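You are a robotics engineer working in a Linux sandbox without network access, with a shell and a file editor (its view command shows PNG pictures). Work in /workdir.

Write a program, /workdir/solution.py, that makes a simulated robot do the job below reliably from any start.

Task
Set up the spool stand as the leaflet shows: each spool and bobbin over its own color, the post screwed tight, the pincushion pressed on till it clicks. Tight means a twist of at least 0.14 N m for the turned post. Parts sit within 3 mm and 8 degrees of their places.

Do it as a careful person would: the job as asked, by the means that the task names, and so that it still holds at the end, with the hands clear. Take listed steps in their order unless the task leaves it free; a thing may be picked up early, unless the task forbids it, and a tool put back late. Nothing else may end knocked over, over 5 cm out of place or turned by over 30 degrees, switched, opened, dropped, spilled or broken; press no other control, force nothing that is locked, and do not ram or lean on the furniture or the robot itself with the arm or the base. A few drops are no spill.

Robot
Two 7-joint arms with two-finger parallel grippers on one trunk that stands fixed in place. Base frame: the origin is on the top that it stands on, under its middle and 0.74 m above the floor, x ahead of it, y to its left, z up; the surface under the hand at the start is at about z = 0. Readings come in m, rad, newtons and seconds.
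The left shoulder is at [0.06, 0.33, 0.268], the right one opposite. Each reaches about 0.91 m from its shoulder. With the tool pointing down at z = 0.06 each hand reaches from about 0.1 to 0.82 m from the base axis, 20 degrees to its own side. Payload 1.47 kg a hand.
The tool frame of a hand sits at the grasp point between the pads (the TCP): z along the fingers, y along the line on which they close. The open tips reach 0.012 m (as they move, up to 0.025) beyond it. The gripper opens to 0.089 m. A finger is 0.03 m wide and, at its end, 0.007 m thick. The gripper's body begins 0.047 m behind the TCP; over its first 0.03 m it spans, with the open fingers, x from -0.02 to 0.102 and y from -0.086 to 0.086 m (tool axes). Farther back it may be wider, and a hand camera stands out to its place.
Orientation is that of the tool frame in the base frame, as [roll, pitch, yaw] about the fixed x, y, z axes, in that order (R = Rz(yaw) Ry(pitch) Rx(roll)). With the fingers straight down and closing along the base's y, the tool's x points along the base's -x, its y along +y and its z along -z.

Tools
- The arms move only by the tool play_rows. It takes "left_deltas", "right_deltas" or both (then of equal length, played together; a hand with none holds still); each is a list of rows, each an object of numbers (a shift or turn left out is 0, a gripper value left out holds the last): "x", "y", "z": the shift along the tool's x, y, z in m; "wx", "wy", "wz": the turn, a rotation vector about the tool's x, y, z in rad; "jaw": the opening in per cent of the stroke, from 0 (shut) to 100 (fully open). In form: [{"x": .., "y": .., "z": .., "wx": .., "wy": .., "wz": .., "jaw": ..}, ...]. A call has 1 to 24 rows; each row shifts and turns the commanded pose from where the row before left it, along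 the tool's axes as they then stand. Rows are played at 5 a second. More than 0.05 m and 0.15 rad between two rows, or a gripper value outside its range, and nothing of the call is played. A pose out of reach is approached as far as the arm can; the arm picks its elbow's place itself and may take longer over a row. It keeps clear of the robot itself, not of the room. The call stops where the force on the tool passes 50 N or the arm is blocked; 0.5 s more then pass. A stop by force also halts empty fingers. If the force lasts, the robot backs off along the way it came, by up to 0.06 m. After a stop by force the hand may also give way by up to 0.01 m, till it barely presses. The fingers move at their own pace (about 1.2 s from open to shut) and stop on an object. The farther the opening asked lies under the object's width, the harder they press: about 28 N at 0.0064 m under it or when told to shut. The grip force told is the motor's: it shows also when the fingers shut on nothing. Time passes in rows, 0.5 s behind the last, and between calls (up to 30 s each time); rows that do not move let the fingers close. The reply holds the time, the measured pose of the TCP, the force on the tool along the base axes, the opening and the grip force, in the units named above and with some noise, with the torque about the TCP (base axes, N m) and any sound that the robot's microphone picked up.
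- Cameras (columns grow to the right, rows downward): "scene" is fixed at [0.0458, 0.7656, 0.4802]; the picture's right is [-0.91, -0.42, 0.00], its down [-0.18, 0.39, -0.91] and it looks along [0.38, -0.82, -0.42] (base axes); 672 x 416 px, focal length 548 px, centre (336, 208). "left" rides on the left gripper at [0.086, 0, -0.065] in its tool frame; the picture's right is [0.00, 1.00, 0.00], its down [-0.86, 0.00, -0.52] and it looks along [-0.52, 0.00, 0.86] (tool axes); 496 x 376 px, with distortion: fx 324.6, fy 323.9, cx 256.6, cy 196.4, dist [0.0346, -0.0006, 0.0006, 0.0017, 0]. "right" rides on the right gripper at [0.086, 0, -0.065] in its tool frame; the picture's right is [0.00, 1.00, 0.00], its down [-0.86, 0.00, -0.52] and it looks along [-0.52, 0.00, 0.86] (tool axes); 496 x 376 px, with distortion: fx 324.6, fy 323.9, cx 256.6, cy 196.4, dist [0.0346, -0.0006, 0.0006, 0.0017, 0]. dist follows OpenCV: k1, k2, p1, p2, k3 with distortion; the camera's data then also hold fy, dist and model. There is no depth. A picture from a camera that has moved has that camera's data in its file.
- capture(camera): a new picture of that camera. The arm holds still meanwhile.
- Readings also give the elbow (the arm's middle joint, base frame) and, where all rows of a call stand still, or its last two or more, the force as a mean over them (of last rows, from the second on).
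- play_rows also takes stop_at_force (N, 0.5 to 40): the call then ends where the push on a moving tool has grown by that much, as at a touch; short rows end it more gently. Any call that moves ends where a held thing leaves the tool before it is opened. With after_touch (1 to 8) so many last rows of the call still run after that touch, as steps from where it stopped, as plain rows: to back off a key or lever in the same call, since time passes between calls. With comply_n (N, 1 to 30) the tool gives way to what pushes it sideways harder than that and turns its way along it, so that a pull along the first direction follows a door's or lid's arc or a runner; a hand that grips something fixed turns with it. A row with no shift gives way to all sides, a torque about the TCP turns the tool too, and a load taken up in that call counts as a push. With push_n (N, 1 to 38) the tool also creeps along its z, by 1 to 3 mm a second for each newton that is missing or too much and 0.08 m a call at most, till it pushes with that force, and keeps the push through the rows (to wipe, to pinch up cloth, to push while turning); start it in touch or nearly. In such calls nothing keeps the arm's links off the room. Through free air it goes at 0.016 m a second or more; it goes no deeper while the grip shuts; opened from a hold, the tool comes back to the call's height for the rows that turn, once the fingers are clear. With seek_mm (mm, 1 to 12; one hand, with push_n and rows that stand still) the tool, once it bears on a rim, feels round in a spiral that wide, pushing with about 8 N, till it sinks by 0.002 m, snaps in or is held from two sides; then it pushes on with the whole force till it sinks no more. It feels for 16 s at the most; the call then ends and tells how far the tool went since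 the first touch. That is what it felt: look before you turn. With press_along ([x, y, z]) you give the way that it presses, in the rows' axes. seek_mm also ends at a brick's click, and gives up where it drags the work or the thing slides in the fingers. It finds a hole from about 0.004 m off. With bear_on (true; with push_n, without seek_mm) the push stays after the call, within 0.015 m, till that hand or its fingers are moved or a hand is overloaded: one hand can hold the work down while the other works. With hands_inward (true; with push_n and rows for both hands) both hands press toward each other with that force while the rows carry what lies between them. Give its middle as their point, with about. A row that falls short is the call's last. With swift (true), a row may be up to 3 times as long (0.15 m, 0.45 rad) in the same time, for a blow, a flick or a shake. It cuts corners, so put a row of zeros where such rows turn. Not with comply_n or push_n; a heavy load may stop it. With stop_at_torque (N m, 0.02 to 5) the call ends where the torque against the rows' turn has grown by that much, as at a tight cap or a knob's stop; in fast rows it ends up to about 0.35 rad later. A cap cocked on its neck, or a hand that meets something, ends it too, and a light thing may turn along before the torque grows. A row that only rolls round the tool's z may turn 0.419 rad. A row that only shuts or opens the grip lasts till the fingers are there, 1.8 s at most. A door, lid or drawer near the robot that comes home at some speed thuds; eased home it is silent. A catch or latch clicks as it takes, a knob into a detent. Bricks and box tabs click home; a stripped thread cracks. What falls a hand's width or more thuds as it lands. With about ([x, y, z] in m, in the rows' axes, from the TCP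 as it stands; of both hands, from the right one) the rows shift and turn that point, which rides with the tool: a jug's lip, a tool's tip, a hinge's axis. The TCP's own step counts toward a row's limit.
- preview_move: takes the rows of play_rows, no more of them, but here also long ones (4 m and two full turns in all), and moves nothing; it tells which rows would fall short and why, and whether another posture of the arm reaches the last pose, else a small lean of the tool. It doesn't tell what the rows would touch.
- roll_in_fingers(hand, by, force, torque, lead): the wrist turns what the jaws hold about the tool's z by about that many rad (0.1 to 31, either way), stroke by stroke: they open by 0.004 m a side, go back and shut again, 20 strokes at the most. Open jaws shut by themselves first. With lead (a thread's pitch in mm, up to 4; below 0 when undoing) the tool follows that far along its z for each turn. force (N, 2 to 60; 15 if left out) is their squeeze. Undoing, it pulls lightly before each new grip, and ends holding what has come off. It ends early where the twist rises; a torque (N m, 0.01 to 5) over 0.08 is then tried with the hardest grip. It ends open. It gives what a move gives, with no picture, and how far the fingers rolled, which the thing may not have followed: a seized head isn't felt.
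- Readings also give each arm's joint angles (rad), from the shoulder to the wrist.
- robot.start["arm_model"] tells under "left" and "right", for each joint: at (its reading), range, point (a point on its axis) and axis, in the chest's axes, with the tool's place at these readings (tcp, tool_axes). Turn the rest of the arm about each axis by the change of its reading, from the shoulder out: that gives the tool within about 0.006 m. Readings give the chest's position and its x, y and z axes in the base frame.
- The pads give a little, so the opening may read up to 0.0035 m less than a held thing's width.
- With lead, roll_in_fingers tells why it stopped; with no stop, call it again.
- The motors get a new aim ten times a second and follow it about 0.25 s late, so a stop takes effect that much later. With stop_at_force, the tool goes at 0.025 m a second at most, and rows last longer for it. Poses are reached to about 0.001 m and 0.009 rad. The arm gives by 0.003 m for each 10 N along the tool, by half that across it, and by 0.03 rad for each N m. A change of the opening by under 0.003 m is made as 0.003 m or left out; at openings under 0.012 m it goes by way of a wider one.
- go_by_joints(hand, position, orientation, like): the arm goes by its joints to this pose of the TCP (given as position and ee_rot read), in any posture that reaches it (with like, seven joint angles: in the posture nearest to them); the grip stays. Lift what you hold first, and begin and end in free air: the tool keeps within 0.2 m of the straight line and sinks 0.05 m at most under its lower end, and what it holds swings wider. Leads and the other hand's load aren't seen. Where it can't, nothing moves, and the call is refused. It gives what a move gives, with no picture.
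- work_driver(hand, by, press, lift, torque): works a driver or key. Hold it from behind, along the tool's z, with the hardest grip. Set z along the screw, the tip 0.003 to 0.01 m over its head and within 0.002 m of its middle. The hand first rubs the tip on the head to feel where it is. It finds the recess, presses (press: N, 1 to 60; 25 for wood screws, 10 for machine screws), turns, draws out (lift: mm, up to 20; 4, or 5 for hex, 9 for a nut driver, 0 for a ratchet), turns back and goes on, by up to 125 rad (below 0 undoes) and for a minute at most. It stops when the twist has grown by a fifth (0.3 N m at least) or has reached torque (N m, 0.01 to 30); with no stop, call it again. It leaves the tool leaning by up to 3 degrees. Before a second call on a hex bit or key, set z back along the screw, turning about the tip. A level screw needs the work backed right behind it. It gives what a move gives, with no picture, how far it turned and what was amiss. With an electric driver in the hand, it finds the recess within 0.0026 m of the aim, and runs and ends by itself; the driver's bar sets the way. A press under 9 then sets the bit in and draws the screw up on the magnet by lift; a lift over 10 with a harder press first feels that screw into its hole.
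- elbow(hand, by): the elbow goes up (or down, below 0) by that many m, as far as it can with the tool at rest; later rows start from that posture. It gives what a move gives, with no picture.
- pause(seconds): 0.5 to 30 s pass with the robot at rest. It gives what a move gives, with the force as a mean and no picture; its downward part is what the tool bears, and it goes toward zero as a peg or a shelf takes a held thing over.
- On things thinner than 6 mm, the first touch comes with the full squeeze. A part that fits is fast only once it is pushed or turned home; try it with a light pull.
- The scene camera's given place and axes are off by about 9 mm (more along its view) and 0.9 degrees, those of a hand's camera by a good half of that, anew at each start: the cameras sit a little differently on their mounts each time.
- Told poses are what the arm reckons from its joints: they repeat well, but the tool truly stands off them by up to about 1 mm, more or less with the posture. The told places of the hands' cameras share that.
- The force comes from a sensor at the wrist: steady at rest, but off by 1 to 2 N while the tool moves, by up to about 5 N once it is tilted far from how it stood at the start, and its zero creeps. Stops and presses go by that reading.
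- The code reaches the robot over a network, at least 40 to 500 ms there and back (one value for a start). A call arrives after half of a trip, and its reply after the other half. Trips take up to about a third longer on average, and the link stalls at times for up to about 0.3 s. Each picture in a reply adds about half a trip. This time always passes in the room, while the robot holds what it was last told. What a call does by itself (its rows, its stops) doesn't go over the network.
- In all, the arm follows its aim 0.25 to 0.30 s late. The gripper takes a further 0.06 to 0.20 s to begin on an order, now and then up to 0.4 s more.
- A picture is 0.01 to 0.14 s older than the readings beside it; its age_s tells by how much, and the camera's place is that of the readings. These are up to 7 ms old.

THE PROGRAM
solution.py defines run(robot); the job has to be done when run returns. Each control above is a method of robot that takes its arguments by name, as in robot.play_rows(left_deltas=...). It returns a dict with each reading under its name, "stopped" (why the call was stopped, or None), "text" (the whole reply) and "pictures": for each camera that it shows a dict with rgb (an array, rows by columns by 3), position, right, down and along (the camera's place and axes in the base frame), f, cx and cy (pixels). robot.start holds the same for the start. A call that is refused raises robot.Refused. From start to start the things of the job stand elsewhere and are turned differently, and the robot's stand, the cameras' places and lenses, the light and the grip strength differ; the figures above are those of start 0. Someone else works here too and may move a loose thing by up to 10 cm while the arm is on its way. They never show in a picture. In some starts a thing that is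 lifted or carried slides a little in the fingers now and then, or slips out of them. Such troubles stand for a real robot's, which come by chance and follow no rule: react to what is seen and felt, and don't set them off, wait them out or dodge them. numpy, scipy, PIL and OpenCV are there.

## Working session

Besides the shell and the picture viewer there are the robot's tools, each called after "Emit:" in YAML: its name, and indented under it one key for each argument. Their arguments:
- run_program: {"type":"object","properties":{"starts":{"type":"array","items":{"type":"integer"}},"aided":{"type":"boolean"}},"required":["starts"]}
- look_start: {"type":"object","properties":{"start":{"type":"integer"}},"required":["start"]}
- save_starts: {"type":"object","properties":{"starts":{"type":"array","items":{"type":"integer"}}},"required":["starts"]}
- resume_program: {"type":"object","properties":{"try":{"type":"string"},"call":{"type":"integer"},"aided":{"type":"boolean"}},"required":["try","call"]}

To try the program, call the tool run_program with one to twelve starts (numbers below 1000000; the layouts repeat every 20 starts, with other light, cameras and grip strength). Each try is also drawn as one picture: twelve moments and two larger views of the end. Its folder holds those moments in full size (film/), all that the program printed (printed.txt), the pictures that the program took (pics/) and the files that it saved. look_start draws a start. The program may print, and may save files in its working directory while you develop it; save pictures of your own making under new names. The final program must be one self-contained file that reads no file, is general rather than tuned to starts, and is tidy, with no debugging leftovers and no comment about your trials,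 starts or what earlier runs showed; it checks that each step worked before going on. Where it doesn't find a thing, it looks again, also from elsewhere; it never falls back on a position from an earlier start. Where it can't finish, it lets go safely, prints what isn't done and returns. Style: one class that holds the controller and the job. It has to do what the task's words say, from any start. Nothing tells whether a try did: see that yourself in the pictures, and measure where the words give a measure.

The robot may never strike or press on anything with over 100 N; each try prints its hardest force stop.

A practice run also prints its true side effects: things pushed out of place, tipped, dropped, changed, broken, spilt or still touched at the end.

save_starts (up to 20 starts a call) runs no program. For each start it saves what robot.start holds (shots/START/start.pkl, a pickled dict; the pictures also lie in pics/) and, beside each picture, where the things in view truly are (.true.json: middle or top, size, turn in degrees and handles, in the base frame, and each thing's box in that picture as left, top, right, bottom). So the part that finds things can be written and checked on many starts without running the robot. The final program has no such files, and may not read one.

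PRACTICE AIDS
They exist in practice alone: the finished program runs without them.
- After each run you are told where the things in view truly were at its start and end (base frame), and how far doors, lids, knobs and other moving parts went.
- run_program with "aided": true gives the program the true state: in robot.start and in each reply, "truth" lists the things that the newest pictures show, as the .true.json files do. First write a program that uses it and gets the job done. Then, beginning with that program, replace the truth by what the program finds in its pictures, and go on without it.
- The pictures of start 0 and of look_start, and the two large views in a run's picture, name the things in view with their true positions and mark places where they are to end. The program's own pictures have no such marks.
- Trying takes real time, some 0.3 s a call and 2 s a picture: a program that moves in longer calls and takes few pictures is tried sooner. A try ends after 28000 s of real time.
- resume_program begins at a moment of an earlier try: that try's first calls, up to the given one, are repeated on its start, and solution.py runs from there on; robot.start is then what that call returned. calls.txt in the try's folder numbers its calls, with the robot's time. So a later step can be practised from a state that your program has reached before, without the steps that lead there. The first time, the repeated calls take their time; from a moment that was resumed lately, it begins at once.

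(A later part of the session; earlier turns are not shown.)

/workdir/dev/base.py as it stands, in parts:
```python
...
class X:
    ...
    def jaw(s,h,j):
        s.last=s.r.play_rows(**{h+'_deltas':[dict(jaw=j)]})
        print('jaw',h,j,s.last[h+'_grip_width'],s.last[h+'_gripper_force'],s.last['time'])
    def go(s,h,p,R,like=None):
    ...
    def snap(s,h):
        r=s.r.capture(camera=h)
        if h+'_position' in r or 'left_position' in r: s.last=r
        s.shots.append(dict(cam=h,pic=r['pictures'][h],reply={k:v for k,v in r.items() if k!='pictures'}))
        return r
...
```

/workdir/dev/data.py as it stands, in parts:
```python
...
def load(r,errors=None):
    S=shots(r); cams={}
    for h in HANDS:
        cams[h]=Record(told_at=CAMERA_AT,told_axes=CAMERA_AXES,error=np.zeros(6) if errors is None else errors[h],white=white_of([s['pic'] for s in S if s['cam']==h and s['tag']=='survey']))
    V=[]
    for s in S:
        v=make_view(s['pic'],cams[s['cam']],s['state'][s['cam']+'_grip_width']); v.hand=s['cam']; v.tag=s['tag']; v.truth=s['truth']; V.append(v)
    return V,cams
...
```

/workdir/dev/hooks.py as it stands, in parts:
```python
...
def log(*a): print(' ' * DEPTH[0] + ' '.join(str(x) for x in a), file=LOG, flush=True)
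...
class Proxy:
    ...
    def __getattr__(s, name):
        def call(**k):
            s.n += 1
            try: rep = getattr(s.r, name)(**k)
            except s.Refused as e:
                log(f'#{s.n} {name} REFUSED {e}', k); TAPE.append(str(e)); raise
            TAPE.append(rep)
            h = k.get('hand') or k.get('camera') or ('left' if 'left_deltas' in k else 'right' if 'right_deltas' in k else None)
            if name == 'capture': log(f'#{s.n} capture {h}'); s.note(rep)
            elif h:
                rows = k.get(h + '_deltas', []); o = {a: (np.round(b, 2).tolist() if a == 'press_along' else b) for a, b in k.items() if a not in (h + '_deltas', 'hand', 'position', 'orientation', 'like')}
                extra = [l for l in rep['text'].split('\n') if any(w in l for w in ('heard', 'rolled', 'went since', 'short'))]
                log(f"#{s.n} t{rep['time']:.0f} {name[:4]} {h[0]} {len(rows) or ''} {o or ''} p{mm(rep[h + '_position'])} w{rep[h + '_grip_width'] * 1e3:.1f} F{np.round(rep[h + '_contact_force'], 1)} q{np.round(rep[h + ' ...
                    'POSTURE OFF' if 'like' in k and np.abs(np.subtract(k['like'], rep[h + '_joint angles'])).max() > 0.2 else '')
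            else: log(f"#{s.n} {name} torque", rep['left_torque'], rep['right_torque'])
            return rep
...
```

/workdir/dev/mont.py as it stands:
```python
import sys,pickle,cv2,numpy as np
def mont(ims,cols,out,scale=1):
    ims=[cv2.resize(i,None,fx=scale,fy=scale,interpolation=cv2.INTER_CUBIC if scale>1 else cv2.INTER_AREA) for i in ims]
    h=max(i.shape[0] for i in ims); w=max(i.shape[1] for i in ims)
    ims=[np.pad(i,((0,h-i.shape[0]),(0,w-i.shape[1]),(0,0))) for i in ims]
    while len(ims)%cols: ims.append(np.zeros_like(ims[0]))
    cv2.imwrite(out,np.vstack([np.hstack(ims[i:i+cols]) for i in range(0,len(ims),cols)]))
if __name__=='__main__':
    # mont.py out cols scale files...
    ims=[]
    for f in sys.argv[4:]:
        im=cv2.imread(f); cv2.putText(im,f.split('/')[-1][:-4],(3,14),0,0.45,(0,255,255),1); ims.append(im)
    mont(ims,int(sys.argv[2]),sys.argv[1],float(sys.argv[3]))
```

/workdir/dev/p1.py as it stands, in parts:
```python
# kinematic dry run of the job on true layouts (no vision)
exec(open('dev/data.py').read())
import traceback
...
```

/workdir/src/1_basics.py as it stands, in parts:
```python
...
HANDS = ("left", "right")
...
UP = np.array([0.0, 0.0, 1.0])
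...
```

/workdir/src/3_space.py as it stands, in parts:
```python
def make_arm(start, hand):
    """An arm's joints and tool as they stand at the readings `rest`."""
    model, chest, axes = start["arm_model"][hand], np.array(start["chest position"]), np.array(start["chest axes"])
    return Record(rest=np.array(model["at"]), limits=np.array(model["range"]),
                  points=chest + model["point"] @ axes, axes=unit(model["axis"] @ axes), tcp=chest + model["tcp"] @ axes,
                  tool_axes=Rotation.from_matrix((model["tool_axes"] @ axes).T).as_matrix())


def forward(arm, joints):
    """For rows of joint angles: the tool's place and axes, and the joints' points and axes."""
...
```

```bash
cd /workdir; tail -1 runs/011_start0/log.txt; cut -c1-230 runs/011_start0/log.txt | grep -v " go_b \| capture " | sed -n 1,150p
```

```text
cpu 233
> survey
 > calibrate right
  #21 t41 play r 2  p[376.4  14.  122. ] w88.8 F[-0.2  0.5  0. ] q[ 0.93  0.37 -0.04  1.84 -0.14  1.26  2.79]   
  base None [361.3 -16.7   0. ] 101.10 [ 0.3 -0.7] [  1.8   1.3 -11.2   2.  -10.6   7.1]
 > calibrate left
  base None [359.9 -17.2   0. ] 101.08 [-1.1 -1.2] [ 4.1  1.5 -0.8  6.4 -4.1 -2.5]
 > search post
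  search_part [ 373.2 -225.6   20.2] [ 0.9   0.42 -0.08] merit 0.80 share 0.62 seen [0.43 1.   1.   1.  ] matched [0.48 0.75 0.75 0.75]
  post at [ 373.2 -225.6   20.2] tilt 95 az 25 | ERR [-0.8 -0.6  0.2] true tilt 94 (#36)
 > search pincushion
  search_part [ 287.2 -230.2   30.9] [0. 0. 1.] merit 0.71 share 0.52 seen [1.   0.94 1.  ] matched [0.73 0.57 0.65]
  pincushion at [ 287.2 -230.2   30.9] tilt 0 az 52 | ERR [-0.8 -1.2 -1.1] true tilt 0 (#36)
 > search red spool
  search_part [213.5 130.2  13.9] [ 1.   -0.07 -0.  ] merit 0.61 share 0.80 seen [1. 1. 1. 1.] matched [0.42 0.5  0.35 0.55]
  red spool at [213.5 130.2  13.9] tilt 90 az -4 | ERR [-1.5 -0.8 -1.1] true tilt 90 (#36)
 > search yellow spool
  search_part [334.4 242.9  28.2] [-0. -0.  1.] merit 0.80 share 0.81 seen [1. 1. 1.] matched [0.72 0.65 0.66]
  yellow spool at [334.4 242.9  28.2] tilt 0 az -113 | ERR [-0.6 -1.1 -0.8] true tilt 0 (#36)
 > search blue spool
  search_part [438.7 214.5  13.6] [ 0.98  0.11 -0.15] merit 0.69 share 0.84 seen [1. 1. 1.] matched [0.36 0.68 0.61]
  blue spool at [438.7 214.5  13.6] tilt 82 az 6 | ERR [-1.3 -1.5 -1.4] true tilt 90 (#36)
 > search red bobbin
  search_part [415.5 279.4  10.2] [0.51 0.02 0.86] merit 0.87 share 0.82 seen [1. 1. 1.] matched [0.93 0.66 0.64]
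  red bobbin at [415.5 279.4  10.2] tilt 31 az 2 | ERR [-0.5 -1.6 -0.8] true tilt 36 (#36)
 > search yellow bobbin
  search_part [255.4 288.1  13.3] [-0. -0.  1.] merit 0.98 share 0.92 seen [1. 1. 1.] matched [0.8  0.88 0.88]
  yellow bobbin at [255.4 288.1  13.3] tilt 0 az -112 | ERR [-0.6 -0.9 -0.7] true tilt 0 (#36)
 > search blue bobbin
  search_part [242.8 198.6  10.5] [-0.54 -0.03  0.84] merit 0.97 share 0.78 seen [1.   1.   1.   0.47] matched [0.91 0.77 0.93 0.79]
  blue bobbin at [242.8 198.6  10.5] tilt 33 az -177 | ERR [-1.2 -0.4 -0.5] true tilt 35 (#36)
 quilting thread board [330. 208.   0.] 90 0.82 ([0.33, 0.21, 0.004], -90.0)
 pincushion board [ 318. -218.    0.] 6 0.80 ([0.32, -0.218, 0.004], -84.0)
 spool stand leaflet [504.1  21.8   0. ] -6 0.78 ([0.602, 0.014, 0.133], -96.0)
> install post
 > measure right post
  measure_part [ 374.  -225.3   20.4] [ 0.91  0.41 -0.07] merit 0.74 share 0.49 seen [1. 1.] matched [0.63 0.84]
  post at [ 374.  -225.3   20.4] tilt 94 az 25 | ERR [ 0.  -0.3  0.4] true tilt 94 (#41)
 > plan post
  right cost 2.7+0.4 lean 27->68 open 39 hold [28.6  0.   7.2] [ 0.92  0.   -0.38] drop 0 rest [ 368.  -168.    57.5] 0
 > grip right post
  #42 t105 play r 1  p[ 368.8 -206.2  116.4] w39.3 F[-0.3 -0.1 -0.3] q[ 0.44 -0.28 -0.02  2.68 -0.13  0.76 -1.31]   
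  fit_outline [ 373.9 -225.4   20.5] [ 0.91  0.42 -0.07] merit 0.77 share 0.50 seen [1.   1.   0.59] matched [0.65 0.86 0.66]
  #45 t108 play r 1  p[ 353.6 -235.2   94.4] w39.3 F[-0.7  0.4 -0.5] q[ 0.32  0.05  0.02  2.38 -0.04  1.18 -0.06]   
  #46 t114 play r 24 {'stop_at_force': 4.0} p[ 353.2 -234.6   46.3] w39.3 F[-0.6  0.5 -0.7] q[ 0.32  0.17  0.02  2.4  -0.05  1.03 -0.05]   
  #47 t115 play r 4 {'stop_at_force': 4.0} p[ 353.5 -234.5   38. ] w39.3 F[-0.6  0.4 -1.1] q[ 0.32  0.19  0.02  2.41 -0.05  1.01 -0.05]   
  #48 t116 play r 1  p[ 353.5 -234.5   38.2] w27.6 F[-0.7 -0.1 -0.2] q[ 0.32  0.19  0.02  2.41 -0.05  1.01 -0.05]   
  held [27.9  0.   5.9] [ 0.924  0.    -0.383] post at [ 373.8 -225.2   20.5] tilt 94 az 25 | ERR [-0.2 -0.2  0.5] true tilt 94 (#44)
 #49 t118 play r 4  p[ 352.8 -234.6  103.4] w27.6 F[-0.4  0.5 -0.9] q[ 0.31  0.03  0.03  2.37 -0.04  1.2  -0.06]   
 > set_down right post
  #50 t119 play r 2  p[ 353.1 -234.6  128.5] w27.6 F[-0.4  0.3 -0.6] q[ 0.31 -0.02  0.03  2.34 -0.04  1.28 -0.07]   
  #52 t124 play r 3  p[ 376.9 -183.1   83.6] w27.6 F[-0.4  0.3 -1. ] q[-0.15  0.43  0.05  2.24  0.84  1.47 -2.75]   
  > check_hold
   fit_held [19.6  0.  27.9] [ 0.6  0.  -0.8] merit 0.35 share 0.51 seen [0.93] matched [0.33]
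   held [27.9  0.   5.9] [ 0.924  0.    -0.383] post at [ 368.8 -169.2  107.2] tilt 0 az -108 | ERR [ 0.8 -0.2 -0.8] true tilt 1 (#53)
  #54 t125 play r 1  p[ 376.2 -182.3   83.7] w27.6 F[-0.6  0.2 -0.7] q[-0.15  0.43  0.05  2.24  0.84  1.46 -2.75]   
  #55 t131 play r 24 {'stop_at_force': 2.5} p[ 375.6 -181.4   36.9] w27.6 F[-0.6  0.2 -1. ] q[-0.15  0.56  0.06  2.21  0.85  1.39 -2.82]   
  #56 t132 play r 3 {'stop_at_force': 2.5} p[ 375.2 -181.    33.8] w27.6 F[-0.7  0.1  0.4] q[-0.15  0.57  0.06  2.21  0.85  1.38 -2.82] stopped in row 3 (right hand): the force on the tool changed by as much as was asked; the comm
  > release right
   #57 t133 play r 1  p[ 375.1 -181.    33.8] w51.2 F[-0.6  0.3 -0.4] q[-0.15  0.57  0.06  2.21  0.85  1.38 -2.82]   
   #58 t135 play r 3  p[ 375.  -181.    48.9] w51.2 F[-0.6 -0.1 -0.6] q[-0.16  0.52  0.06  2.22  0.85  1.4  -2.8 ]   
   #59 t136 play r 3  p[ 374.9 -180.9   98.5] w51.2 F[-1.1  0.2 -0.6] q[-0.17  0.38  0.07  2.26  0.83  1.48 -2.73]   
 > measure right post
  #60 t137 play r 3  p[ 375.1 -180.4  148.9] w51.2 F[-0.7  0.2 -1. ] q[-0.18  0.26  0.07  2.26  0.83  1.57 -2.64]   
  #61 t139 play r 1  p[ 375.1 -180.3  148.9] w88.8 F[-0.7  0.3 -1. ] q[-0.18  0.26  0.07  2.26  0.83  1.57 -2.65]   
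  #63 t143 play r 6  p[ 357.4 -150.4  153.1] w88.8 F[-0.3  0.  -0.4] q[ 0.59 -0.3  -0.    2.58 -0.1   0.87 -1.44]   
  ** turned post moved [0.368, -0.169, 0.108] (#53) -> [0.367, -0.166, 0.058] tilt 0
  measure_part [ 366.5 -166.1   56. ] [0. 0. 1.] merit 0.68 share 0.32 seen [1. 1.] matched [0.75 0.66]
  post at [ 366.5 -166.1   56. ] tilt 0 az 20 | ERR [-0.5 -0.1 -2. ] true tilt 0 (#66)
 > plan post
  right cost 0.1+0.0 lean  0-> 0 open 39 hold [ 0.   0.  54.8] [ 0.  0. -1.] drop 0 seat
 > grip right post
  #67 t148 play r 1  p[ 384.5 -157.8  153.2] w39.6 F[-0.3  0.1 -0.2] q[ 0.45 -0.18  0.04  2.45  0.    0.95 -0.04]   
  fit_outline [ 366.6 -166.2   55.9] [0. 0. 1.] merit 0.73 share 0.35 seen [1. 1. 1.] matched [0.73 0.68 0.74]
  #70 t150 play r 1  p[ 366.  -166.2  165.6] w39.6 F[-0.4  0.1 -0.5] q[ 0.46 -0.33  0.03  2.57  0.01  0.91 -0.13]   
  #71 t156 play r 24 {'stop_at_force': 4.0} p[ 366.5 -166.5  117.7] w39.6 F[-0.2  0.5 -0.7] q[ 0.46 -0.23  0.03  2.63  0.01  0.74 -0.12]   
  #72 t157 play r 4 {'stop_at_force': 4.0} p[ 366.8 -166.2  109.5] w39.6 F[-0.3  0.3 -0.7] q[ 0.46 -0.21  0.04  2.64  0.01  0.71 -0.12]   
  #73 t159 play r 1  p[ 366.8 -166.3  109.6] w25.6 F[-0.3  0.3 -0.5] q[ 0.46 -0.21  0.04  2.64  0.01  0.71 -0.12]   
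  held [ 0.  -0.  53.8] [ 0.  0. -1.] post at [ 366.8 -166.4   55.8] tilt 0 az 73 | ERR [-0.2 -0.4 -2.2] true tilt 0 (#69)
 #74 t160 play r 4  p[ 366.1 -166.5  174.4] w25.6 F[-0.5  0.  -1.3] q[ 0.46 -0.35  0.04  2.55  0.01  0.94 -0.13]   
 > mount right post
  #76 t164 play r 2  p[360.1 -17.4 154.6] w25.6 F[-0.4  0.3 -0.6] q[ 0.73 -0.03  0.08  2.3  -0.    0.87 -0.24]   
  > check_hold
   fit_held [ 1.3 -0.6 52.4] [ 0.01  0.   -1.  ] merit 0.48 share 0.30 seen [0.87] matched [0.57]
   held [ 1.3 -0.6 52.4] [ 0.013  0.    -1.   ] post at [360.4 -16.1 102.2] tilt 1 az 75 | ERR [0.4 0.9 0.2] true tilt 0 (#77)
  > check_base
   fit_base [361.3 -16.5  -0. ] seen 0.78 matched 0.92
   base True [361.3 -16.5  -0. ] 101.06 [ 0.3 -0.5]
  #78 t165 play r 1  p[360.7 -18.9 151.6] w25.6 F[-0.7  0.2 -0.9] q[ 0.72 -0.03  0.08  2.31  0.    0.85 -0.25]   
  > thread_on right post
   #79 t168 play r 17 {'stop_at_force': 3.0} p[361.4 -17.8 130.4] w25.6 F[-0.4  0.5 -0.9] q[ 0.72  0.01  0.08  2.33  0.    0.78 -0.24] stopped in row 13 (right hand): the force on the tool changed by as much as was asked; the comm
   #80 t170 play r 7 {'stop_at_force': 3.0} p[360.9 -16.8 123.8] w25.6 F[ 0.4  2.9 -1.5] q[ 0.72  0.02  0.08  2.34 -0.    0.76 -0.24] stopped in row 5 (right hand): the force on the tool changed by as much as was asked; the comman
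   #81 t171 play r 3 {'stop_at_force': 3.0} p[361.  -16.8 123.8] w25.6 F[-1.   2.7 -0.3] q[ 0.72  0.02  0.08  2.34 -0.    0.76 -0.24] stopped in row 3 (right hand): the force on the tool changed by as much as was asked; the comman
  > screw_tight right post
   #82 t173 play r 5 {'push_n': 5} p[361.  -16.8 123.8] w25.6 F[-2.   3.1  4.8] q[ 0.72  0.02  0.08  2.34 -0.    0.76 -0.24]   
   #83 t174 play r 1  p[360.9 -16.8 123.8] w34.1 F[-0.4  0.2 -0.3] q[ 0.72  0.02  0.08  2.34 -0.    0.76 -0.24]   
   #84 t175 play r 1  p[362.1 -15.9 120.5] w34.1 F[-0.3  0.3 -0.4] q[ 0.72  0.04  0.08  2.33  0.    0.77 -0.25]   
   #85 t241 roll r  {'by': 25, 'force': 20, 'torque': 0.2, 'lead': 1.0} p[361.3 -16.4 116.7] w38.0 F[-0.1  0.5 -0.7] q[ 0.54  0.05  0.26  2.33 -0.02  0.76  2.74]  ['fingers rolled: 18.675'] 
   #86 t286 roll r  {'by': 25, 'force': 20, 'torque': 0.2, 'lead': 1.0} p[361.4 -16.3 116.4] w38.0 F[ 0.4  0.5 -0.6] q[ 0.42  0.06  0.39  2.33 -0.02  0.77 -0.22] the twist at the wrist rose to the torque asked for ['fingers rolled
   > holds_twist right
    #87 t287 play r 1  p[361.4 -16.3 116.5] w25.6 F[ 0.4  0.5 -0.5] q[ 0.42  0.06  0.39  2.33 -0.02  0.77 -0.22]   
    #88 pause torque [0.02, 0.03, 0.0] [-0.07, 0.05, 0.01]
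    #89 t289 play r 1  p[361.3 -16.3 116.5] w25.6 F[ 0.7  0.4 -0.5] q[ 0.42  0.06  0.38  2.33 -0.02  0.77 -0.18]   
    #90 pause torque [0.03, 0.09, 0.0] [-0.09, 0.06, 0.25]
    #91 t292 play r 1  p[361.3 -16.3 116.4] w38.0 F[ 0.4  0.6 -0.6] q[ 0.42  0.06  0.38  2.33 -0.01  0.77 -0.17]   
    True
  > release right
   #92 t294 play r 4  p[361.7 -16.2 132.1] w38.0 F[ 0.1  0.5 -0.8] q[ 0.42  0.03  0.38  2.31  0.    0.81 -0.18]   
   #93 t295 play r 3  p[360.9 -16.5 182.1] w38.0 F[ 0.3  0.2 -0.5] q[ 0.42 -0.06  0.38  2.24  0.04  0.96 -0.21]   
  > confirm right post
   ** turned post moved [0.36, -0.017, 0.102] (#77) -> [0.361, -0.016, 0.068] tilt 0
   > sits post
    fit_outline [361.6 -15.1  69.7] [0.02 0.01 1.  ] merit 0.54 share 0.46 seen [1.] matched [0.59]
    True
> install red spool
 > measure left red spool
  #95 t297 play r 1  p[360.8 -16.4 181.7] w88.4 F[ 0.2  0.3 -0.6] q[ 0.42 -0.06  0.38  2.24  0.04  0.96 -0.21]   
  measure_part [213.1 130.7  13.2] [ 1.   -0.07 -0.  ] merit 0.53 share 0.95 seen [1. 1.] matched [0.27 0.46]
  measure_part [214.1 130.2  14.6] [ 1.   -0.05 -0.  ] merit 0.65 share 0.95 seen [1. 1. 1.] matched [0.36 0.53 0.53]
  red spool at [214.1 130.2  14.6] tilt 90 az -3 | ERR [-0.9 -0.8 -0.4] true tilt 90 (#102)
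 > plan red spool
  left cost 1.6+0.3 lean 60->30 open 43 hold [-3.   0.  23.2] [-0.5  -0.   -0.87] drop 0 seat
 > grip left red spool
  #103 t313 play l 1  p[194.9 125.4 111.7] w43.6 F[ 0.7 -0.3 -0.2] q[ 1.32 -0.7  -0.33  2.97 -0.39  0.86 -1.56]   
  #105 t317 play l 2  p[232.9 129.   93.4] w43.6 F[-0.8 -1.6 -0.5] q[ 0.33  0.35  0.18  2.22  0.35  1.56 -2.86]   
  fit_outline [214.  130.2  14.6] [ 1.   -0.05 -0.  ] merit 0.63 share 0.96 seen [1. 1. 1. 1.] matched [0.34 0.51 0.53 0.33]
  #107 t318 play l 1  p[232.9 129.5  84. ] w43.6 F[-1.  -1.4 -0.6] q[ 0.33  0.37  0.18  2.23  0.35  1.53 -2.86]   
  #108 t323 play l 24 {'stop_at_force': 4.0} p[232.6 128.8  36.3] w43.6 F[-1.3 -1.4 -0.4] q[ 0.34  0.5   0.18  2.22  0.33  1.42 -2.88]   
  #109 t324 play l 4 {'stop_at_force': 4.0} p[232.6 128.9  28.7] w43.6 F[-0.9 -1.7 -0.3] q[ 0.34  0.52  0.18  2.21  0.33  1.4  -2.89]   
  #110 t326 play l 1  p[232.5 128.9  28.6] w29.3 F[-0.9 -1.5 -0.3] q[ 0.34  0.52  0.18  2.21  0.33  1.4  -2.89]   
  held [-2.8  0.  23. ] [-0.5   -0.    -0.866] red spool at [214.  129.9  14.6] tilt 90 az -3 | ERR [-1.  -1.1 -0.4] true tilt 90 (#106)
 #111 t327 play l 4  p[232.3 129.3  94.3] w29.3 F[-0.9 -1.3 -0.6] q[ 0.31  0.35  0.2   2.23  0.34  1.56 -2.86]   
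 > mount left red spool
  #112 t328 play l 2  p[231.3 129.5 119. ] w29.3 F[-0.8 -1.5 -0.7] q[ 0.3   0.28  0.2   2.23  0.35  1.62 -2.84]   
  #114 t335 play l 2  p[359.6  41.  140.4] w29.3 F[-0.5 -0.6 -0.2] q[ 0.43 -0.04  0.11  2.4   0.7   0.9   1.1 ]   
  > check_hold
   fit_held [-12.1   0.6  37.2] [-0.74 -0.   -0.67] merit 0.50 share 0.71 seen [0.93] matched [0.48]
   held [-12.1   0.6  37.2] [-0.74  -0.    -0.673] red spool at [345.5  15.5 114.3] tilt 18 az -120 | ERR [ -7.5 -13.5  -7.7] true tilt 180 (#115)
  > check_base
   fit_base [360.9 -16.1   0. ] seen 0.86 matched 0.82
   base True [360.9 -16.1   0. ] 100.83 [-0.1 -0.1]
  #116 t336 play l 4  p[369.9  60.  138.9] w29.3 F[-1.  -1.  -0.1] q[0.32 0.08 0.01 2.36 0.93 1.13 0.78]   
  > thread_on left red spool
   #117 t340 play l 24 {'stop_at_force': 3.0} p[369.8  61.2 110.7] w29.3 F[-0.8 -0.5  0.3] q[ 0.44  0.15 -0.1   2.36  0.97  1.1   0.7 ] stopped in row 16 (left hand): the force on the tool changed by as much as was asked; the comm
   #118 t341 play l 24 {'stop_at_force': 3.0} p[369.8  61.2 110.7] w29.3 F[-1.  -0.6  0.2] q[ 0.44  0.15 -0.1   2.37  0.97  1.1   0.7 ] stopped in row 2 (left hand): the force on the tool changed by as much as was asked; the comma
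   #119 t357 play l 3 {'push_n': 5, 'seek_mm': 5, 'press_along': [0.74, -0.0, 0.67]} p[374.5  64.6  54.4] w29.3 F[-1.2 -0.9  0.9] q[ 0.42  0.32 -0.08  2.32  1.03  1.06  0.56] stopped in row 3 (left hand): it sank and bears again, 
  > release left
   #120 t358 play l 1  p[374.5  64.6  54.3] w53.6 F[-1.1 -0.9 -0.1] q[ 0.42  0.32 -0.08  2.32  1.03  1.06  0.56]   
   #121 t360 play l 3  p[374.2  64.6  69.6] w53.6 F[-1.  -0.9 -0.2] q[ 0.42  0.28 -0.09  2.33  1.01  1.07  0.6 ]   
   #122 t361 play l 3  p[374.6  64.5 119.2] w53.6 F[-1.3 -1.1 -0.1] q[ 0.41  0.15 -0.09  2.33  0.94  1.14  0.71]   
  > confirm left red spool
```

```bash
cd /workdir && for s in 0 21 24; do echo == $s; grep -A2 "> check_hold" runs/011_start$s/log.txt | grep "fit_held\|held " | cut -c1-200; grep "no way there" runs/011_start$s/log.txt | grep REFUSED | cut -c1-420 | awk '!s[$0]++' | python -c "
import sys,re
seen=set()
for l in sys.stdin:
    l=re.sub(r'(\.\d\d)\d+',r'\1',l.strip()); k=l.split('{')[1]
    if k not in seen: seen.add(k); print(l)"; done
```

```text
== 0
   fit_held [19.6  0.  27.9] [ 0.6  0.  -0.8] merit 0.35 share 0.51 seen [0.93] matched [0.33]
   held [27.9  0.   5.9] [ 0.924  0.    -0.383] post at [ 368.8 -169.2  107.2] tilt 0 az -108 | ERR [ 0.8 -0.2 -0.8] true tilt 1 (#53)
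   fit_held [ 1.3 -0.6 52.4] [ 0.01  0.   -1.  ] merit 0.48 share 0.30 seen [0.87] matched [0.57]
   held [ 1.3 -0.6 52.4] [ 0.013  0.    -1.   ] post at [360.4 -16.1 102.2] tilt 1 az 75 | ERR [0.4 0.9 0.2] true tilt 0 (#77)
   fit_held [-12.1   0.6  37.2] [-0.74 -0.   -0.67] merit 0.50 share 0.71 seen [0.93] matched [0.48]
   held [-12.1   0.6  37.2] [-0.74  -0.    -0.673] red spool at [345.5  15.5 114.3] tilt 18 az -120 | ERR [ -7.5 -13.5  -7.7] true tilt 180 (#115)
   held [ 6.3  0.  26.9] [0. 1. 0.] red spool at [367.7 131.8  72.5] tilt 90 az -120 | ERR [-0.3 -0.2 -0.5] true tilt 90 (#162)
   fit_held [-10.   0.  27.] [-0.65 -0.   -0.76] merit 0.55 share 0.67 seen [0.93] matched [0.56]
   held [-10.   0.  27.] [-0.646 -0.    -0.763] red spool at [347.4  20.7 121.2] tilt 3 az -120 | ERR [ -5.6 -10.3  -1.8] true tilt 179 (#185)
   fit_held [-0.2 -0.6 22. ] [ 0.17  0.   -0.99] merit 0.51 share 0.59 seen [0.77] matched [0.56]
   held [-0.2 -0.6 22. ] [ 0.171  0.    -0.985] red spool at [353.   29.9 121.8] tilt 2 az -59 | ERR [ 1.  -0.1  0.8] true tilt 178 (#222)
   fit_held [-0.4 -0.6 22.9] [-0.14  0.   -0.99] merit 0.48 share 0.84 seen [0.79] matched [0.45]
   held [-0.4 -0.6 22.9] [-0.137  0.    -0.991] yellow spool at [325.9 -47.3 121.1] tilt 0 az 56 | ERR [-0.1 -1.3  0.1] true tilt 0 (#246)
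   fit_held [ 2.4 -0.4 22.1] [ 0.1  -0.   -0.99] merit 0.44 share 0.53 seen [0.77] matched [0.48]
   held [ 2.4 -0.4 22.1] [ 0.103 -0.    -0.995] yellow spool at [326.8 -45.4 122. ] tilt 2 az -132 | ERR [0.8 0.6 1. ] true tilt 0 (#288)
   fit_held [12.7 -0.6 20.1] [-0.16  0.   -0.99] merit 0.80 share 0.96 seen [0.64] matched [0.93]
   held [12.7 -0.6 20.1] [-0.158  0.    -0.987] red bobbin at [352.7  28.3 107.8] tilt 1 az 136 | ERR [-0.3  0.3 -1.2] true tilt 2 (#589)
   fit_held [-2.  -0.4 22.9] [ 0.15  0.   -0.99] merit 0.58 share -0.21 seen [0.69] matched [0.89]
   held [-2.  -0.4 22.9] [ 0.145  0.    -0.989] yellow bobbin at [317.7 -44.4 105.9] tilt 1 az 39 | ERR [-0.3 -0.4 -0.1] true tilt 0 (#617)
   fit_held [ 1.2 -0.6 14. ] [-0.04 -0.   -1.  ] merit 0.67 share 0.67 seen [0.67] matched [0.8]
   held [ 1.2 -0.6 14. ] [-0.035 -0.    -0.999] pincushion at [356.9 -17.7 163.8] tilt 2 az 138 | ERR [ 1.9 -0.7  1.8] true tilt 0 (#642)
#320 go_by_joints REFUSED it found no way there; nothing moved {'hand': 'left', 'position': [0.51, -0.05, 0.37], 'like': [0.75, -0.06, -0.06, 1.97, 0.05, 0.57, -0.23], 'orientation': [-3.03, -0.65, -0.93]}
#322 go_by_joints REFUSED it found no way there; nothing moved {'hand': 'left', 'position': [0.44, -0.02, 0.16], 'like': [0.86, 0.01, -0.09, 2.44, 0.38, 0.15, -0.04], 'orientation': [2.90, -0.48, -0.39]}
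#350 go_by_joints REFUSED it found no way there; nothing moved {'hand': 'left', 'position': [0.51, -0.05, 0.37], 'like': [0.74, -0.06, -0.05, 1.97, 0.06, 0.57, -0.24], 'orientation': [-3.03, -0.65, -0.93]}
#380 go_by_joints REFUSED it found no way there; nothing moved {'hand': 'left', 'position': [0.51, -0.05, 0.37], 'like': [0.68, -0.06, 0.00, 1.97, 0.05, 0.55, -0.25], 'orientation': [-3.00, -0.66, -0.95]}
#382 go_by_joints REFUSED it found no way there; nothing moved {'hand': 'left', 'position': [0.44, -0.01, 0.16], 'like': [0.82, 0.01, -0.05, 2.45, 0.36, 0.14, -0.04], 'orientation': [2.91, -0.48, -0.40]}
#410 go_by_joints REFUSED it found no way there; nothing moved {'hand': 'left', 'position': [0.51, -0.04, 0.37], 'like': [0.75, -0.06, -0.06, 1.97, 0.05, 0.56, -0.23], 'orientation': [-3.02, -0.65, -0.93]}
#412 go_by_joints REFUSED it found no way there; nothing moved {'hand': 'left', 'position': [0.44, -0.01, 0.16], 'like': [0.85, 0.01, -0.09, 2.44, 0.36, 0.15, -0.04], 'orientation': [2.91, -0.48, -0.40]}
#440 go_by_joints REFUSED it found no way there; nothing moved {'hand': 'left', 'position': [0.51, -0.05, 0.37], 'like': [0.72, -0.06, -0.04, 1.97, 0.05, 0.56, -0.24], 'orientation': [-3.01, -0.65, -0.94]}
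#442 go_by_joints REFUSED it found no way there; nothing moved {'hand': 'left', 'position': [0.44, -0.01, 0.16], 'like': [0.79, 0.02, -0.03, 2.44, 0.36, 0.14, -0.05], 'orientation': [2.91, -0.49, -0.40]}
#470 go_by_joints REFUSED it found no way there; nothing moved {'hand': 'left', 'position': [0.51, -0.04, 0.37], 'like': [0.71, -0.06, -0.02, 1.97, 0.04, 0.56, -0.24], 'orientation': [-3.00, -0.65, -0.95]}
#472 go_by_joints REFUSED it found no way there; nothing moved {'hand': 'left', 'position': [0.44, -0.01, 0.16], 'like': [0.80, 0.01, -0.05, 2.44, 0.35, 0.14, -0.04], 'orientation': [2.92, -0.49, -0.41]}
#530 go_by_joints REFUSED it found no way there; nothing moved {'hand': 'left', 'position': [0.51, -0.04, 0.37], 'like': [0.72, -0.06, -0.03, 1.97, 0.04, 0.56, -0.24], 'orientation': [-2.99, -0.65, -0.95]}
#532 go_by_joints REFUSED it found no way there; nothing moved {'hand': 'left', 'position': [0.44, -0.01, 0.16], 'like': [0.79, 0.02, -0.03, 2.43, 0.34, 0.15, -0.04], 'orientation': [2.92, -0.49, -0.41]}
#559 go_by_joints REFUSED it found no way there; nothing moved {'hand': 'left', 'position': [0.51, -0.04, 0.37], 'like': [0.72, -0.06, -0.04, 1.97, 0.03, 0.56, -0.24], 'orientation': [-3.00, -0.65, -0.94]}
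#561 go_by_joints REFUSED it found no way there; nothing moved {'hand': 'left', 'position': [0.45, -0.01, 0.16], 'like': [0.79, 0.02, -0.04, 2.43, 0.34, 0.14, -0.04], 'orientation': [2.92, -0.49, -0.41]}
== 21
   fit_held [-20.7  -0.5 -10.7] [-0.53  0.   -0.85] merit 0.39 share -0.47 seen [0.3] matched [0.9]
   held [-20.7  -0.5 -10.7] [-0.535  0.    -0.845] post at [ 331.4 -251.2  108.8] tilt 2 az -121 | ERR [-0.6 -0.2 -0.2] true tilt 2 (#56)
   fit_held [ 4.7  0.  35. ] [ 0.54  0.   -0.84] merit 0.01 share -0.79 seen [0.81] matched [0.21]
   held [ 0.3  0.  54. ] [ 0.  0. -1.] post at [ 289.6 -108.8  100.4] tilt 0 az 41 | ERR [-41.4 -67.8  63.4] true tilt 126 (#79)
    fit_held [-1.6  0.4 21.3] [ 0.77  0.   -0.64] merit 0.80 share 0.91 seen [0.62] matched [0.96]
    held [-1.6  0.4 21.3] [ 0.771  0.    -0.637] red spool at [199.2 -35.9  72.8] tilt 2 az 50 | ERR [-0.8  0.1  0.8] true tilt 179 (#221)
   fit_held [ 1.   0.1 21.4] [ 0.01  0.   -1.  ] merit 0.56 share 0.89 seen [0.78] matched [0.56]
   held [ 1.   0.1 21.4] [ 0.011  0.    -1.   ] red spool at [267.6 -71.9 122.4] tilt 1 az -12 | ERR [ 0.6  0.1 -0.6] true tilt 180 (#243)
   fit_held [ 1.6  0.1 20.5] [ 0.  0. -1.] merit 0.35 share 0.15 seen [0.76] matched [0.45]
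   held [ 0.4 -0.  20.6] [ 0.  0. -1.] yellow spool at [ 267.  -148.9  123. ] tilt 0 az 93 | ERR [0.  1.1 0. ] true tilt 0 (#267)
   fit_held [ 0.4  0.2 21. ] [ 0.01  0.   -1.  ] merit 0.53 share 0.85 seen [0.78] matched [0.53]
   held [ 0.4  0.2 21. ] [ 0.014  0.    -1.   ] blue spool at [ 336.1 -110.5  122.2] tilt 1 az -60 | ERR [ 0.1  0.5 -0.8] true tilt 0 (#289)
   fit_held [ 0.2 -0.5 22.2] [ 0. -0. -1.] merit 0.78 share 0.99 seen [0.65] matched [0.9]
   held [ 0.2 -0.5 22.2] [ 0.003 -0.    -1.   ] red bobbin at [265.7 -69.6 106.5] tilt 0 az -18 | ERR [-0.3  0.4 -0.5] true tilt 0 (#313)
   fit_held [ 1.5  0.2 20.2] [ 0.02  0.   -1.  ] merit 0.59 share -0.34 seen [0.61] matched [0.97]
   held [ 1.5  0.2 20.2] [ 0.02  0.   -1.  ] yellow bobbin at [ 266.5 -151.8  109.3] tilt 1 az -70 | ERR [ 0.5 -0.8  0.3] true tilt 0 (#335)
   fit_held [-10.4   0.   21.6] [-0.69 -0.   -0.72] merit 0.63 share -0.01 seen [0.63] matched [0.93]
   held [-10.4   0.   21.6] [-0.692 -0.    -0.722] blue bobbin at [354.3 238.6  59.8] tilt 37 az -135 | ERR [-1.7 -0.4 -1.2] true tilt 38 (#361)
   fit_held [ 1.9  0.2 20.5] [ 0.  0. -1.] merit 0.77 share 0.86 seen [0.64] matched [0.91]
   held [ 1.9  0.2 20.5] [ 0.002  0.    -1.   ] blue bobbin at [ 336.3 -111.2  107.8] tilt 0 az -95 | ERR [ 0.3 -0.2 -0.2] true tilt 0 (#407)
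#105 go_by_joints REFUSED it found no way there; nothing moved {'hand': 'left', 'position': [0.34, 0.05, 0.10], 'like': [0.17, 0.55, 0.14, 1.94, 0.70, 1.60, -2.63], 'orientation': [3.14, -1.17, -2.61]}
#107 go_by_joints REFUSED it found no way there; nothing moved {'hand': 'left', 'position': [0.34, 0.05, 0.10], 'like': [0.17, 0.55, 0.14, 1.94, 0.70, 1.60, -2.63], 'orientation': [-3.14, -1.17, -2.61]}
#188 go_by_joints REFUSED it found no way there; nothing moved {'hand': 'left', 'position': [0.34, 0.05, 0.11], 'like': [0.42, 0.37, 0.06, 1.97, 0.48, 1.43, 0.51], 'orientation': [3.14, 0.78, 0.26]}
#190 go_by_joints REFUSED it found no way there; nothing moved {'hand': 'left', 'position': [0.35, 0.05, 0.11], 'like': [0.42, 0.37, 0.06, 1.97, 0.48, 1.43, 0.51], 'orientation': [-3.14, 0.78, 0.26]}
#217 go_by_joints REFUSED it found no way there; nothing moved {'hand': 'left', 'position': [0.25, -0.07, 0.16], 'like': [1.50, 0.17, 0.02, 2.20, -0.96, 1.24, 2.34], 'orientation': [3.14, -0.91, 0.26]}
== 24
   fit_held [27.7  0.3 10.1] [ 0.92  0.   -0.38] merit 0.33 share 0.38 seen [0.87] matched [0.35]
   held [27.9  0.   9.2] [ 0.924  0.    -0.383] post at [ 332.5 -144.7  106.3] tilt 0 az -88 | ERR [-0.5 -0.7 -0.7] true tilt 0 (#146)
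    fit_held [-3.1  0.6 22.8] [ 0.92  0.   -0.38] merit 0.59 share 0.46 seen [0.72] matched [0.72]
    held [-3.1  0.6 22.8] [ 0.925  0.    -0.381] post at [ 332.8 -145.3   74.2] tilt 0 az 87 | ERR [-0.2 -1.3  0.2] true tilt 1 (#153)
   fit_held [ 4.1  0.5 51.1] [-0.02 -0.   -1.  ] merit 0.53 share 0.38 seen [0.86] matched [0.62]
   held [ 4.1  0.5 51.1] [-0.021 -0.    -1.   ] post at [357.4   1.4 103. ] tilt 1 az -146 | ERR [4.4 2.4 1. ] true tilt 0 (#178)
   fit_held [-1.4  0.8 23.5] [ 0.13 -0.   -0.99] merit 0.59 share 0.79 seen [0.82] matched [0.61]
   held [-1.4  0.8 23.5] [ 0.129 -0.    -0.992] red spool at [329.7  40.1 120.1] tilt 0 az 121 | ERR [-0.3  0.1  0.1] true tilt 1 (#214)
   fit_held [-1.   0.7 22.1] [-0.09  0.   -1.  ] merit 0.52 share 0.94 seen [0.8] matched [0.48]
   held [-1.   0.7 22.1] [-0.092  0.    -0.996] yellow spool at [329.  -38.5 121.4] tilt 2 az -106 | ERR [ 0.  -0.5  0.4] true tilt 0 (#237)
   fit_held [-2.3  0.8 21.8] [-0.5  -0.   -0.87] merit 0.54 share 0.74 seen [0.78] matched [0.57]
   held [-2.3  0.8 21.8] [-0.496 -0.    -0.868] blue spool at [399.3  -3.3 123.1] tilt 0 az -56 | ERR [-0.7 -0.3  0.1] true tilt 180 (#265)
   fit_held [-0.1  0.8 20.9] [ 0.02 -0.   -1.  ] merit 0.78 share 0.91 seen [0.71] matched [0.89]
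   held [-0.1  0.8 20.9] [ 0.016 -0.    -1.   ] red bobbin at [331.4  38.8 108.4] tilt 1 az -34 | ERR [-0.6 -0.2  0.4] true tilt 0 (#291)
   fit_held [ 0.1  0.8 19.6] [ 0.05  0.   -1.  ] merit 0.75 share 1.00 seen [0.64] matched [0.86]
   held [ 0.1  0.8 19.6] [ 0.046  0.    -0.999] yellow bobbin at [329.3 -40.3 108.8] tilt 3 az -104 | ERR [-0.7 -0.3  0.8] true tilt 0 (#328)
   fit_held [-0.1  0.4 21.2] [ 0.02  0.   -1.  ] merit 0.78 share 0.79 seen [0.71] matched [0.92]
   held [-0.1  0.4 21.2] [ 0.016  0.    -1.   ] yellow bobbin at [329.4 -39.5 107.6] tilt 1 az 43 | ERR [ 0.4  0.5 -0.4] true tilt 0 (#361)
   fit_held [ 0.6  0.7 20.4] [ 0.01  0.   -1.  ] merit 0.68 share 0.62 seen [0.7] matched [0.81]
   held [ 0.6  0.7 20.4] [ 0.008  0.    -1.   ] blue bobbin at [394.9  -1.6 108.4] tilt 0 az -44 | ERR [-0.1 -0.6 -0.6] true tilt 0 (#391)
#55 go_by_joints REFUSED it found no way there; nothing moved {'hand': 'left', 'position': [0.31, -0.15, 0.11], 'like': [1.28, 0.46, -0.02, 1.78, -0.57, 1.08, -1.02], 'orientation': [-3.14, 0.52, -2.61]}
#57 go_by_joints REFUSED it found no way there; nothing moved {'hand': 'left', 'position': [0.31, -0.15, 0.11], 'like': [1.29, 0.46, -0.02, 1.78, -0.57, 1.08, -1.02], 'orientation': [3.14, 0.52, -2.61]}
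#101 go_by_joints REFUSED it found no way there; nothing moved {'hand': 'left', 'position': [0.31, -0.15, 0.11], 'like': [1.28, 0.46, -0.02, 1.79, -0.57, 1.08, -1.03], 'orientation': [3.14, 0.52, -2.61]}
```

```bash
cd /workdir && f(){ grep -B$3 -A$4 "#$2 " runs/011_start$1/log.txt | cut -c1-210; echo; }; f 0 320 16 4; f 24 55 8 4; f 21 105 5 0;  f 21 217 5 3
```

```text
 > grip left blue spool
  #308 t761 play l 5  p[433.  195.9 191.2] w88.8 F[ 0.7 -0.3 -0.2] q[ 0.37 -0.19  0.01  2.36 -0.09  0.99 -1.4 ]   
  #309 t763 play l 1  p[433.2 195.9 191.2] w42.8 F[ 0.7 -0.4 -0.2] q[ 0.37 -0.19  0.01  2.35 -0.09  0.99 -1.4 ]   
  #310 t765 go_b l   p[528.7   0.1 285.7] w42.8 F[1.6 0.4 0.5] q[ 0.48 -0.07  0.18  2.36  0.34  0.01 -0.57]   
  #311 t767 go_b l   p[422.6 213.3 118.6] w42.8 F[2.8 0.3 0.7] q[ 0.98  0.34 -0.13  2.97  0.86 -1.12  0.18]   
  #312 t768 play l 2  p[422.6 213.5  93.8] w42.4 F[2.8 0.3 0.6] q[ 0.96  0.48 -0.13  2.94  0.8  -1.19  0.28]   
  #313 capture left
  fit_outline [439.6 214.6  15.1] [-1.   -0.08  0.01] merit 0.61 share 0.85 seen [1. 1. 1.] matched [0.55 0.45 0.35]
  #314 t769 play l 1  p[422.5 213.4  82.9] w42.4 F[2.8 0.3 0.6] q[ 0.95  0.54 -0.12  2.93  0.78 -1.22  0.32]   
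  #315 t774 play l 24 {'stop_at_force': 4.0} p[423.  213.   36.1] w42.4 F[2.8 0.3 0.7] q[ 0.92  0.79 -0.12  2.84  0.73 -1.32  0.44]   
  #316 t776 play l 4 {'stop_at_force': 4.0} p[422.6 213.1  28. ] w42.4 F[2.8 0.4 0.7] q[ 0.92  0.83 -0.12  2.82  0.73 -1.34  0.46]   
  #317 t777 play l 1  p[422.7 213.   28.1] w29.3 F[2.8 0.1 1. ] q[ 0.92  0.83 -0.12  2.82  0.73 -1.34  0.46]   
  held [-3.  -0.  21.2] [-0.5   -0.    -0.866] blue spool at [439.5 214.4  15. ] tilt 90 az -175 | ERR [-0.5 -1.6 -0. ] true tilt 90 (#313)
 #318 t779 play l 4  p[422.4 213.4  93.4] w29.3 F[2.8 0.3 0.1] q[ 0.95  0.48 -0.12  2.94  0.8  -1.19  0.28]   
 > mount left blue spool
  #319 t780 play l 2  p[423.  213.4 118.1] w29.3 F[2.9 0.5 0.3] q[ 0.97  0.34 -0.12  2.97  0.86 -1.12  0.18]   
  #320 go_by_joints REFUSED it found no way there; nothing moved {'hand': 'left', 'position': [0.5121991474156863, -0.053040370630981104, 0.37356953569392115], 'like': [0.7590939912643531, -0.0670975716625331, 
  !! mount Refused('it found no way there; nothing moved')
 > recover
  #321 t781 play l 2  p[422.1 213.4 148.1] w29.3 F[2.8 0.5 0.6] q[ 1.    0.16 -0.11  2.98  0.96 -1.04  0.02]   
  > set_down left blue spool

  #49 t136 play l 1  p[ 350.2 -108.8   89.8] w39.2 F[-0.4  0.4  0. ] q[ 1.4   0.69 -0.09  1.66 -0.81  1.4   2.72]   
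  #50 t142 play l 24 {'stop_at_force': 4.0} p[ 350.4 -108.2   43.3] w39.2 F[-0.5  0.6  0. ] q[ 1.42  0.78 -0.12  1.65 -0.8   1.33  2.77]   
  #51 t144 play l 4 {'stop_at_force': 4.0} p[ 350.2 -108.6   35.2] w39.2 F[-0.3  0.7  0. ] q[ 1.42  0.8  -0.12  1.64 -0.8   1.32  2.78]   
  #52 t145 play l 1  p[ 350.1 -108.5   35.4] w26.7 F[-0.3  0.8  0.2] q[ 1.42  0.8  -0.12  1.65 -0.8   1.32  2.78]   
  held [-24.   -0.   -4.5] [-0.5   -0.    -0.866] post at [ 342.  -124.7   19. ] tilt 85 az -132 | ERR [0.  0.3 0. ] true tilt 85 (#48)
 #53 t147 play l 4  p[ 350.2 -107.2  100.2] w26.7 F[-0.5  0.7 -0.5] q[ 1.43  0.66 -0.13  1.68 -0.79  1.4   2.7 ]   
 > set_down left post
  #54 t149 play l 6  p[ 349.9 -108.2  215.5] w26.7 F[-0.4  0.4 -0.2] q[ 1.45  0.49 -0.13  1.62 -0.79  1.57  2.55]   
  #55 go_by_joints REFUSED it found no way there; nothing moved {'hand': 'left', 'position': [0.31674094685298043, -0.15280981844201053, 0.11676810629404022], 'like': [1.2892457696742188, 0.46588775325552667, -
  !! set_down Refused('it found no way there; nothing moved')
 > recover
  #56 t151 play l 2  p[ 349.9 -107.9  245.9] w26.7 F[-0.3  0.7 -0.4] q[ 1.45  0.46 -0.13  1.59 -0.79  1.61  2.5 ]   
  > set_down left post

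  #102 t230 play l 1  p[320.4 -58.8  49.1] w28.6 F[-1.3 -0.2  1.6] q[0.66 0.32 0.08 2.31 1.18 0.76 0.78]   
  held [29.2 -0.   7.2] [ 0.924  0.    -0.383] post at [329.2 -44.2  24.3] tilt 109 az 59 | ERR [-0.8  0.8 -0.7] true tilt 109 (#98)
 #103 t232 play l 4  p[319.9 -58.  113.9] w28.6 F[-1.  -0.3  0.5] q[0.66 0.15 0.07 2.33 1.05 0.84 0.95]   
 > set_down left post
  #104 t233 play l 2  p[319.9 -58.2 139.2] w28.6 F[-1.1 -0.6  0.4] q[0.66 0.09 0.06 2.32 1.   0.88 1.01]   
  #105 go_by_joints REFUSED it found no way there; nothing moved {'hand': 'left', 'position': [0.3484855878257858, 0.057517958568966965, 0.10938211165161987], 'like': [0.1767718752471167, 0.5532249269337092, 0.

  #214 t474 play l 1  p[185.2  32.   29.6] w29.6 F[-1.  -0.1  0.6] q[ 0.91  0.25 -0.03  2.44  0.61  1.    0.42]   
  held [-3.   0.  21.9] [ 0.793  0.    -0.609] red spool at [169.4  31.6  14.1] tilt 90 az 1 | ERR [-0.6  1.6 -0.9] true tilt 90 (#210)
 #215 t475 play l 4  p[184.8  31.4  94.5] w29.6 F[-1.  -0.5  0.2] q[ 0.9   0.07 -0.04  2.43  0.54  1.16  0.53]   
 > mount left red spool
  #216 t477 play l 3  p[185.   31.8 144.6] w29.6 F[-0.8 -0.2  0.1] q[ 0.88 -0.04 -0.04  2.39  0.5   1.29  0.6 ]   
  #217 go_by_joints REFUSED it found no way there; nothing moved {'hand': 'left', 'position': [0.2503492285297604, -0.0753305202072394, 0.1636332409369039], 'like': [1.5007727029166489, 0.17047786001245535, 0.0
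  !! mount Refused('it found no way there; nothing moved')
 > recover
  #218 t478 play l 2  p[184.6  31.7 174.6] w29.6 F[-0.8 -0.5  0.3] q[ 0.88 -0.1  -0.04  2.36  0.49  1.37  0.64]   
```

```bash
cd /workdir && cat > dev/g1.py <<'E'
exec(open('dev/data.py').read())
import re
from scipy.spatial.transform import Slerp
seen=set()
for r in sorted(glob.glob('runs/011_*')):
    T=pickle.load(open(r+'/tape.pkl','rb')); arms={h:make_arm(T[0],h) for h in HANDS}; st=T[0]
    L={int(m.group(1)):m.group(2) for m in re.finditer(r'#(\d+) (?:t\d+ )?(go_b.*)',open(r+'/log.txt').read())}
    for n,rep in enumerate(T):
        if n in L:
            ref='REFUSED' in L[n]
            if ref: k=eval(L[n][L[n].index('{'):]); h=k['hand']; q1=np.array(k['like'])
            else: h={'l':'left','r':'right'}[L[n].split()[1]]; q1=np.array(rep[h+'_joint angles'])
            q0=np.array(st[h+'_joint angles']); held=st[h+'_gripper_force']>5
            s=np.linspace(0,1,41)[:,None]; P,A,_,_=forward(arms[h],q0+s*(q1-q0))
            dev=np.linalg.norm(P-P[0]-s*(P[-1]-P[0]),axis=1).max(); sink=min(P[0,2],P[-1,2])-P[:,2].min()
            up0=A[0].T@UP; tilt=np.degrees(np.arccos(np.clip((A@up0)[:,2],-1,1))); lean=np.degrees(np.arccos(-A[:,2,2]))
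            key=(r,tuple(np.round(q0,0)),tuple(np.round(q1,0)))
            if (ref or held or tilt.max()-tilt[-1]>25) and key not in seen:
                seen.add(key); print(r[-2:],n,'REF' if ref else 'ok ','held' if held else '    ','dev %.2f sink %.2f z %.2f %.2f tilt max %3.0f end %3.0f lean %2.0f %2.0f %2.0f'%(dev,sink,P[0,2],P[-1,2],tilt.max(),tilt[-1],lean[0],lean.max(),lean[-1]),np.round(q1-q0,1))
        if not isinstance(rep,str) and 'time' in rep and 'left_position' in rep: st=rep
E
python dev/g1.py
```

```text
Traceback (most recent call last):
  File "/workdir/dev/g1.py", line 6, in <module>
    T=pickle.load(open(r+'/tape.pkl','rb')); arms={h:make_arm(T[0],h) for h in HANDS}; st=T[0]
                  ~~~~^^^^^^^^^^^^^^^^^^^^
FileNotFoundError: [Errno 2] No such file or directory: 'runs/011_start0/tape.pkl'
```

```bash
cd /workdir && ls -la runs/011_start0 | head -20; ls runs/011_start0/pics | wc -l; ls runs/011_start0/pics | sed -n 7,12p; cat runs/011_start0/pics/077_right.json; tail -3 runs/011_start0/printed.txt; ls -la runs/010_start22/*.pkl
```

```text
total 1844
drwxr-xr-x  4 agent agent    4096 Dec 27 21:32 .
drwxr-xr-x 23 agent agent    4096 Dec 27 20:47 ..
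-rw-r--r--  1 agent agent   14733 Jan  1  1970 calls.txt
drwxr-xr-x  2 agent agent    4096 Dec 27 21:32 film
-rw-r--r--  1 agent agent 1629131 Jan  1  1970 film.png
-rw-r--r--  1 agent agent  109302 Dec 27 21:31 log.txt
drwxr-xr-x  2 agent agent   12288 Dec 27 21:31 pics
-rw-r--r--  1 agent agent    1301 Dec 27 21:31 printed.txt
-rw-r--r--  1 agent agent   97199 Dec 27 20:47 solution.py
240
004_left.json
004_left.png
007_left.json
007_left.png
009_left.json
009_left.png
The pincushion: the arm fell short
The pincushion is in place.
Not done: blue spool, blue bobbin.
-rw-r--r-- 1 agent agent     6586 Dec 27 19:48 runs/010_start22/meta.pkl
-rw-r--r-- 1 agent agent 18054584 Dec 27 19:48 runs/010_start22/shots.pklcat: runs/011_start0/pics/077_right.json: No such file or directory
```

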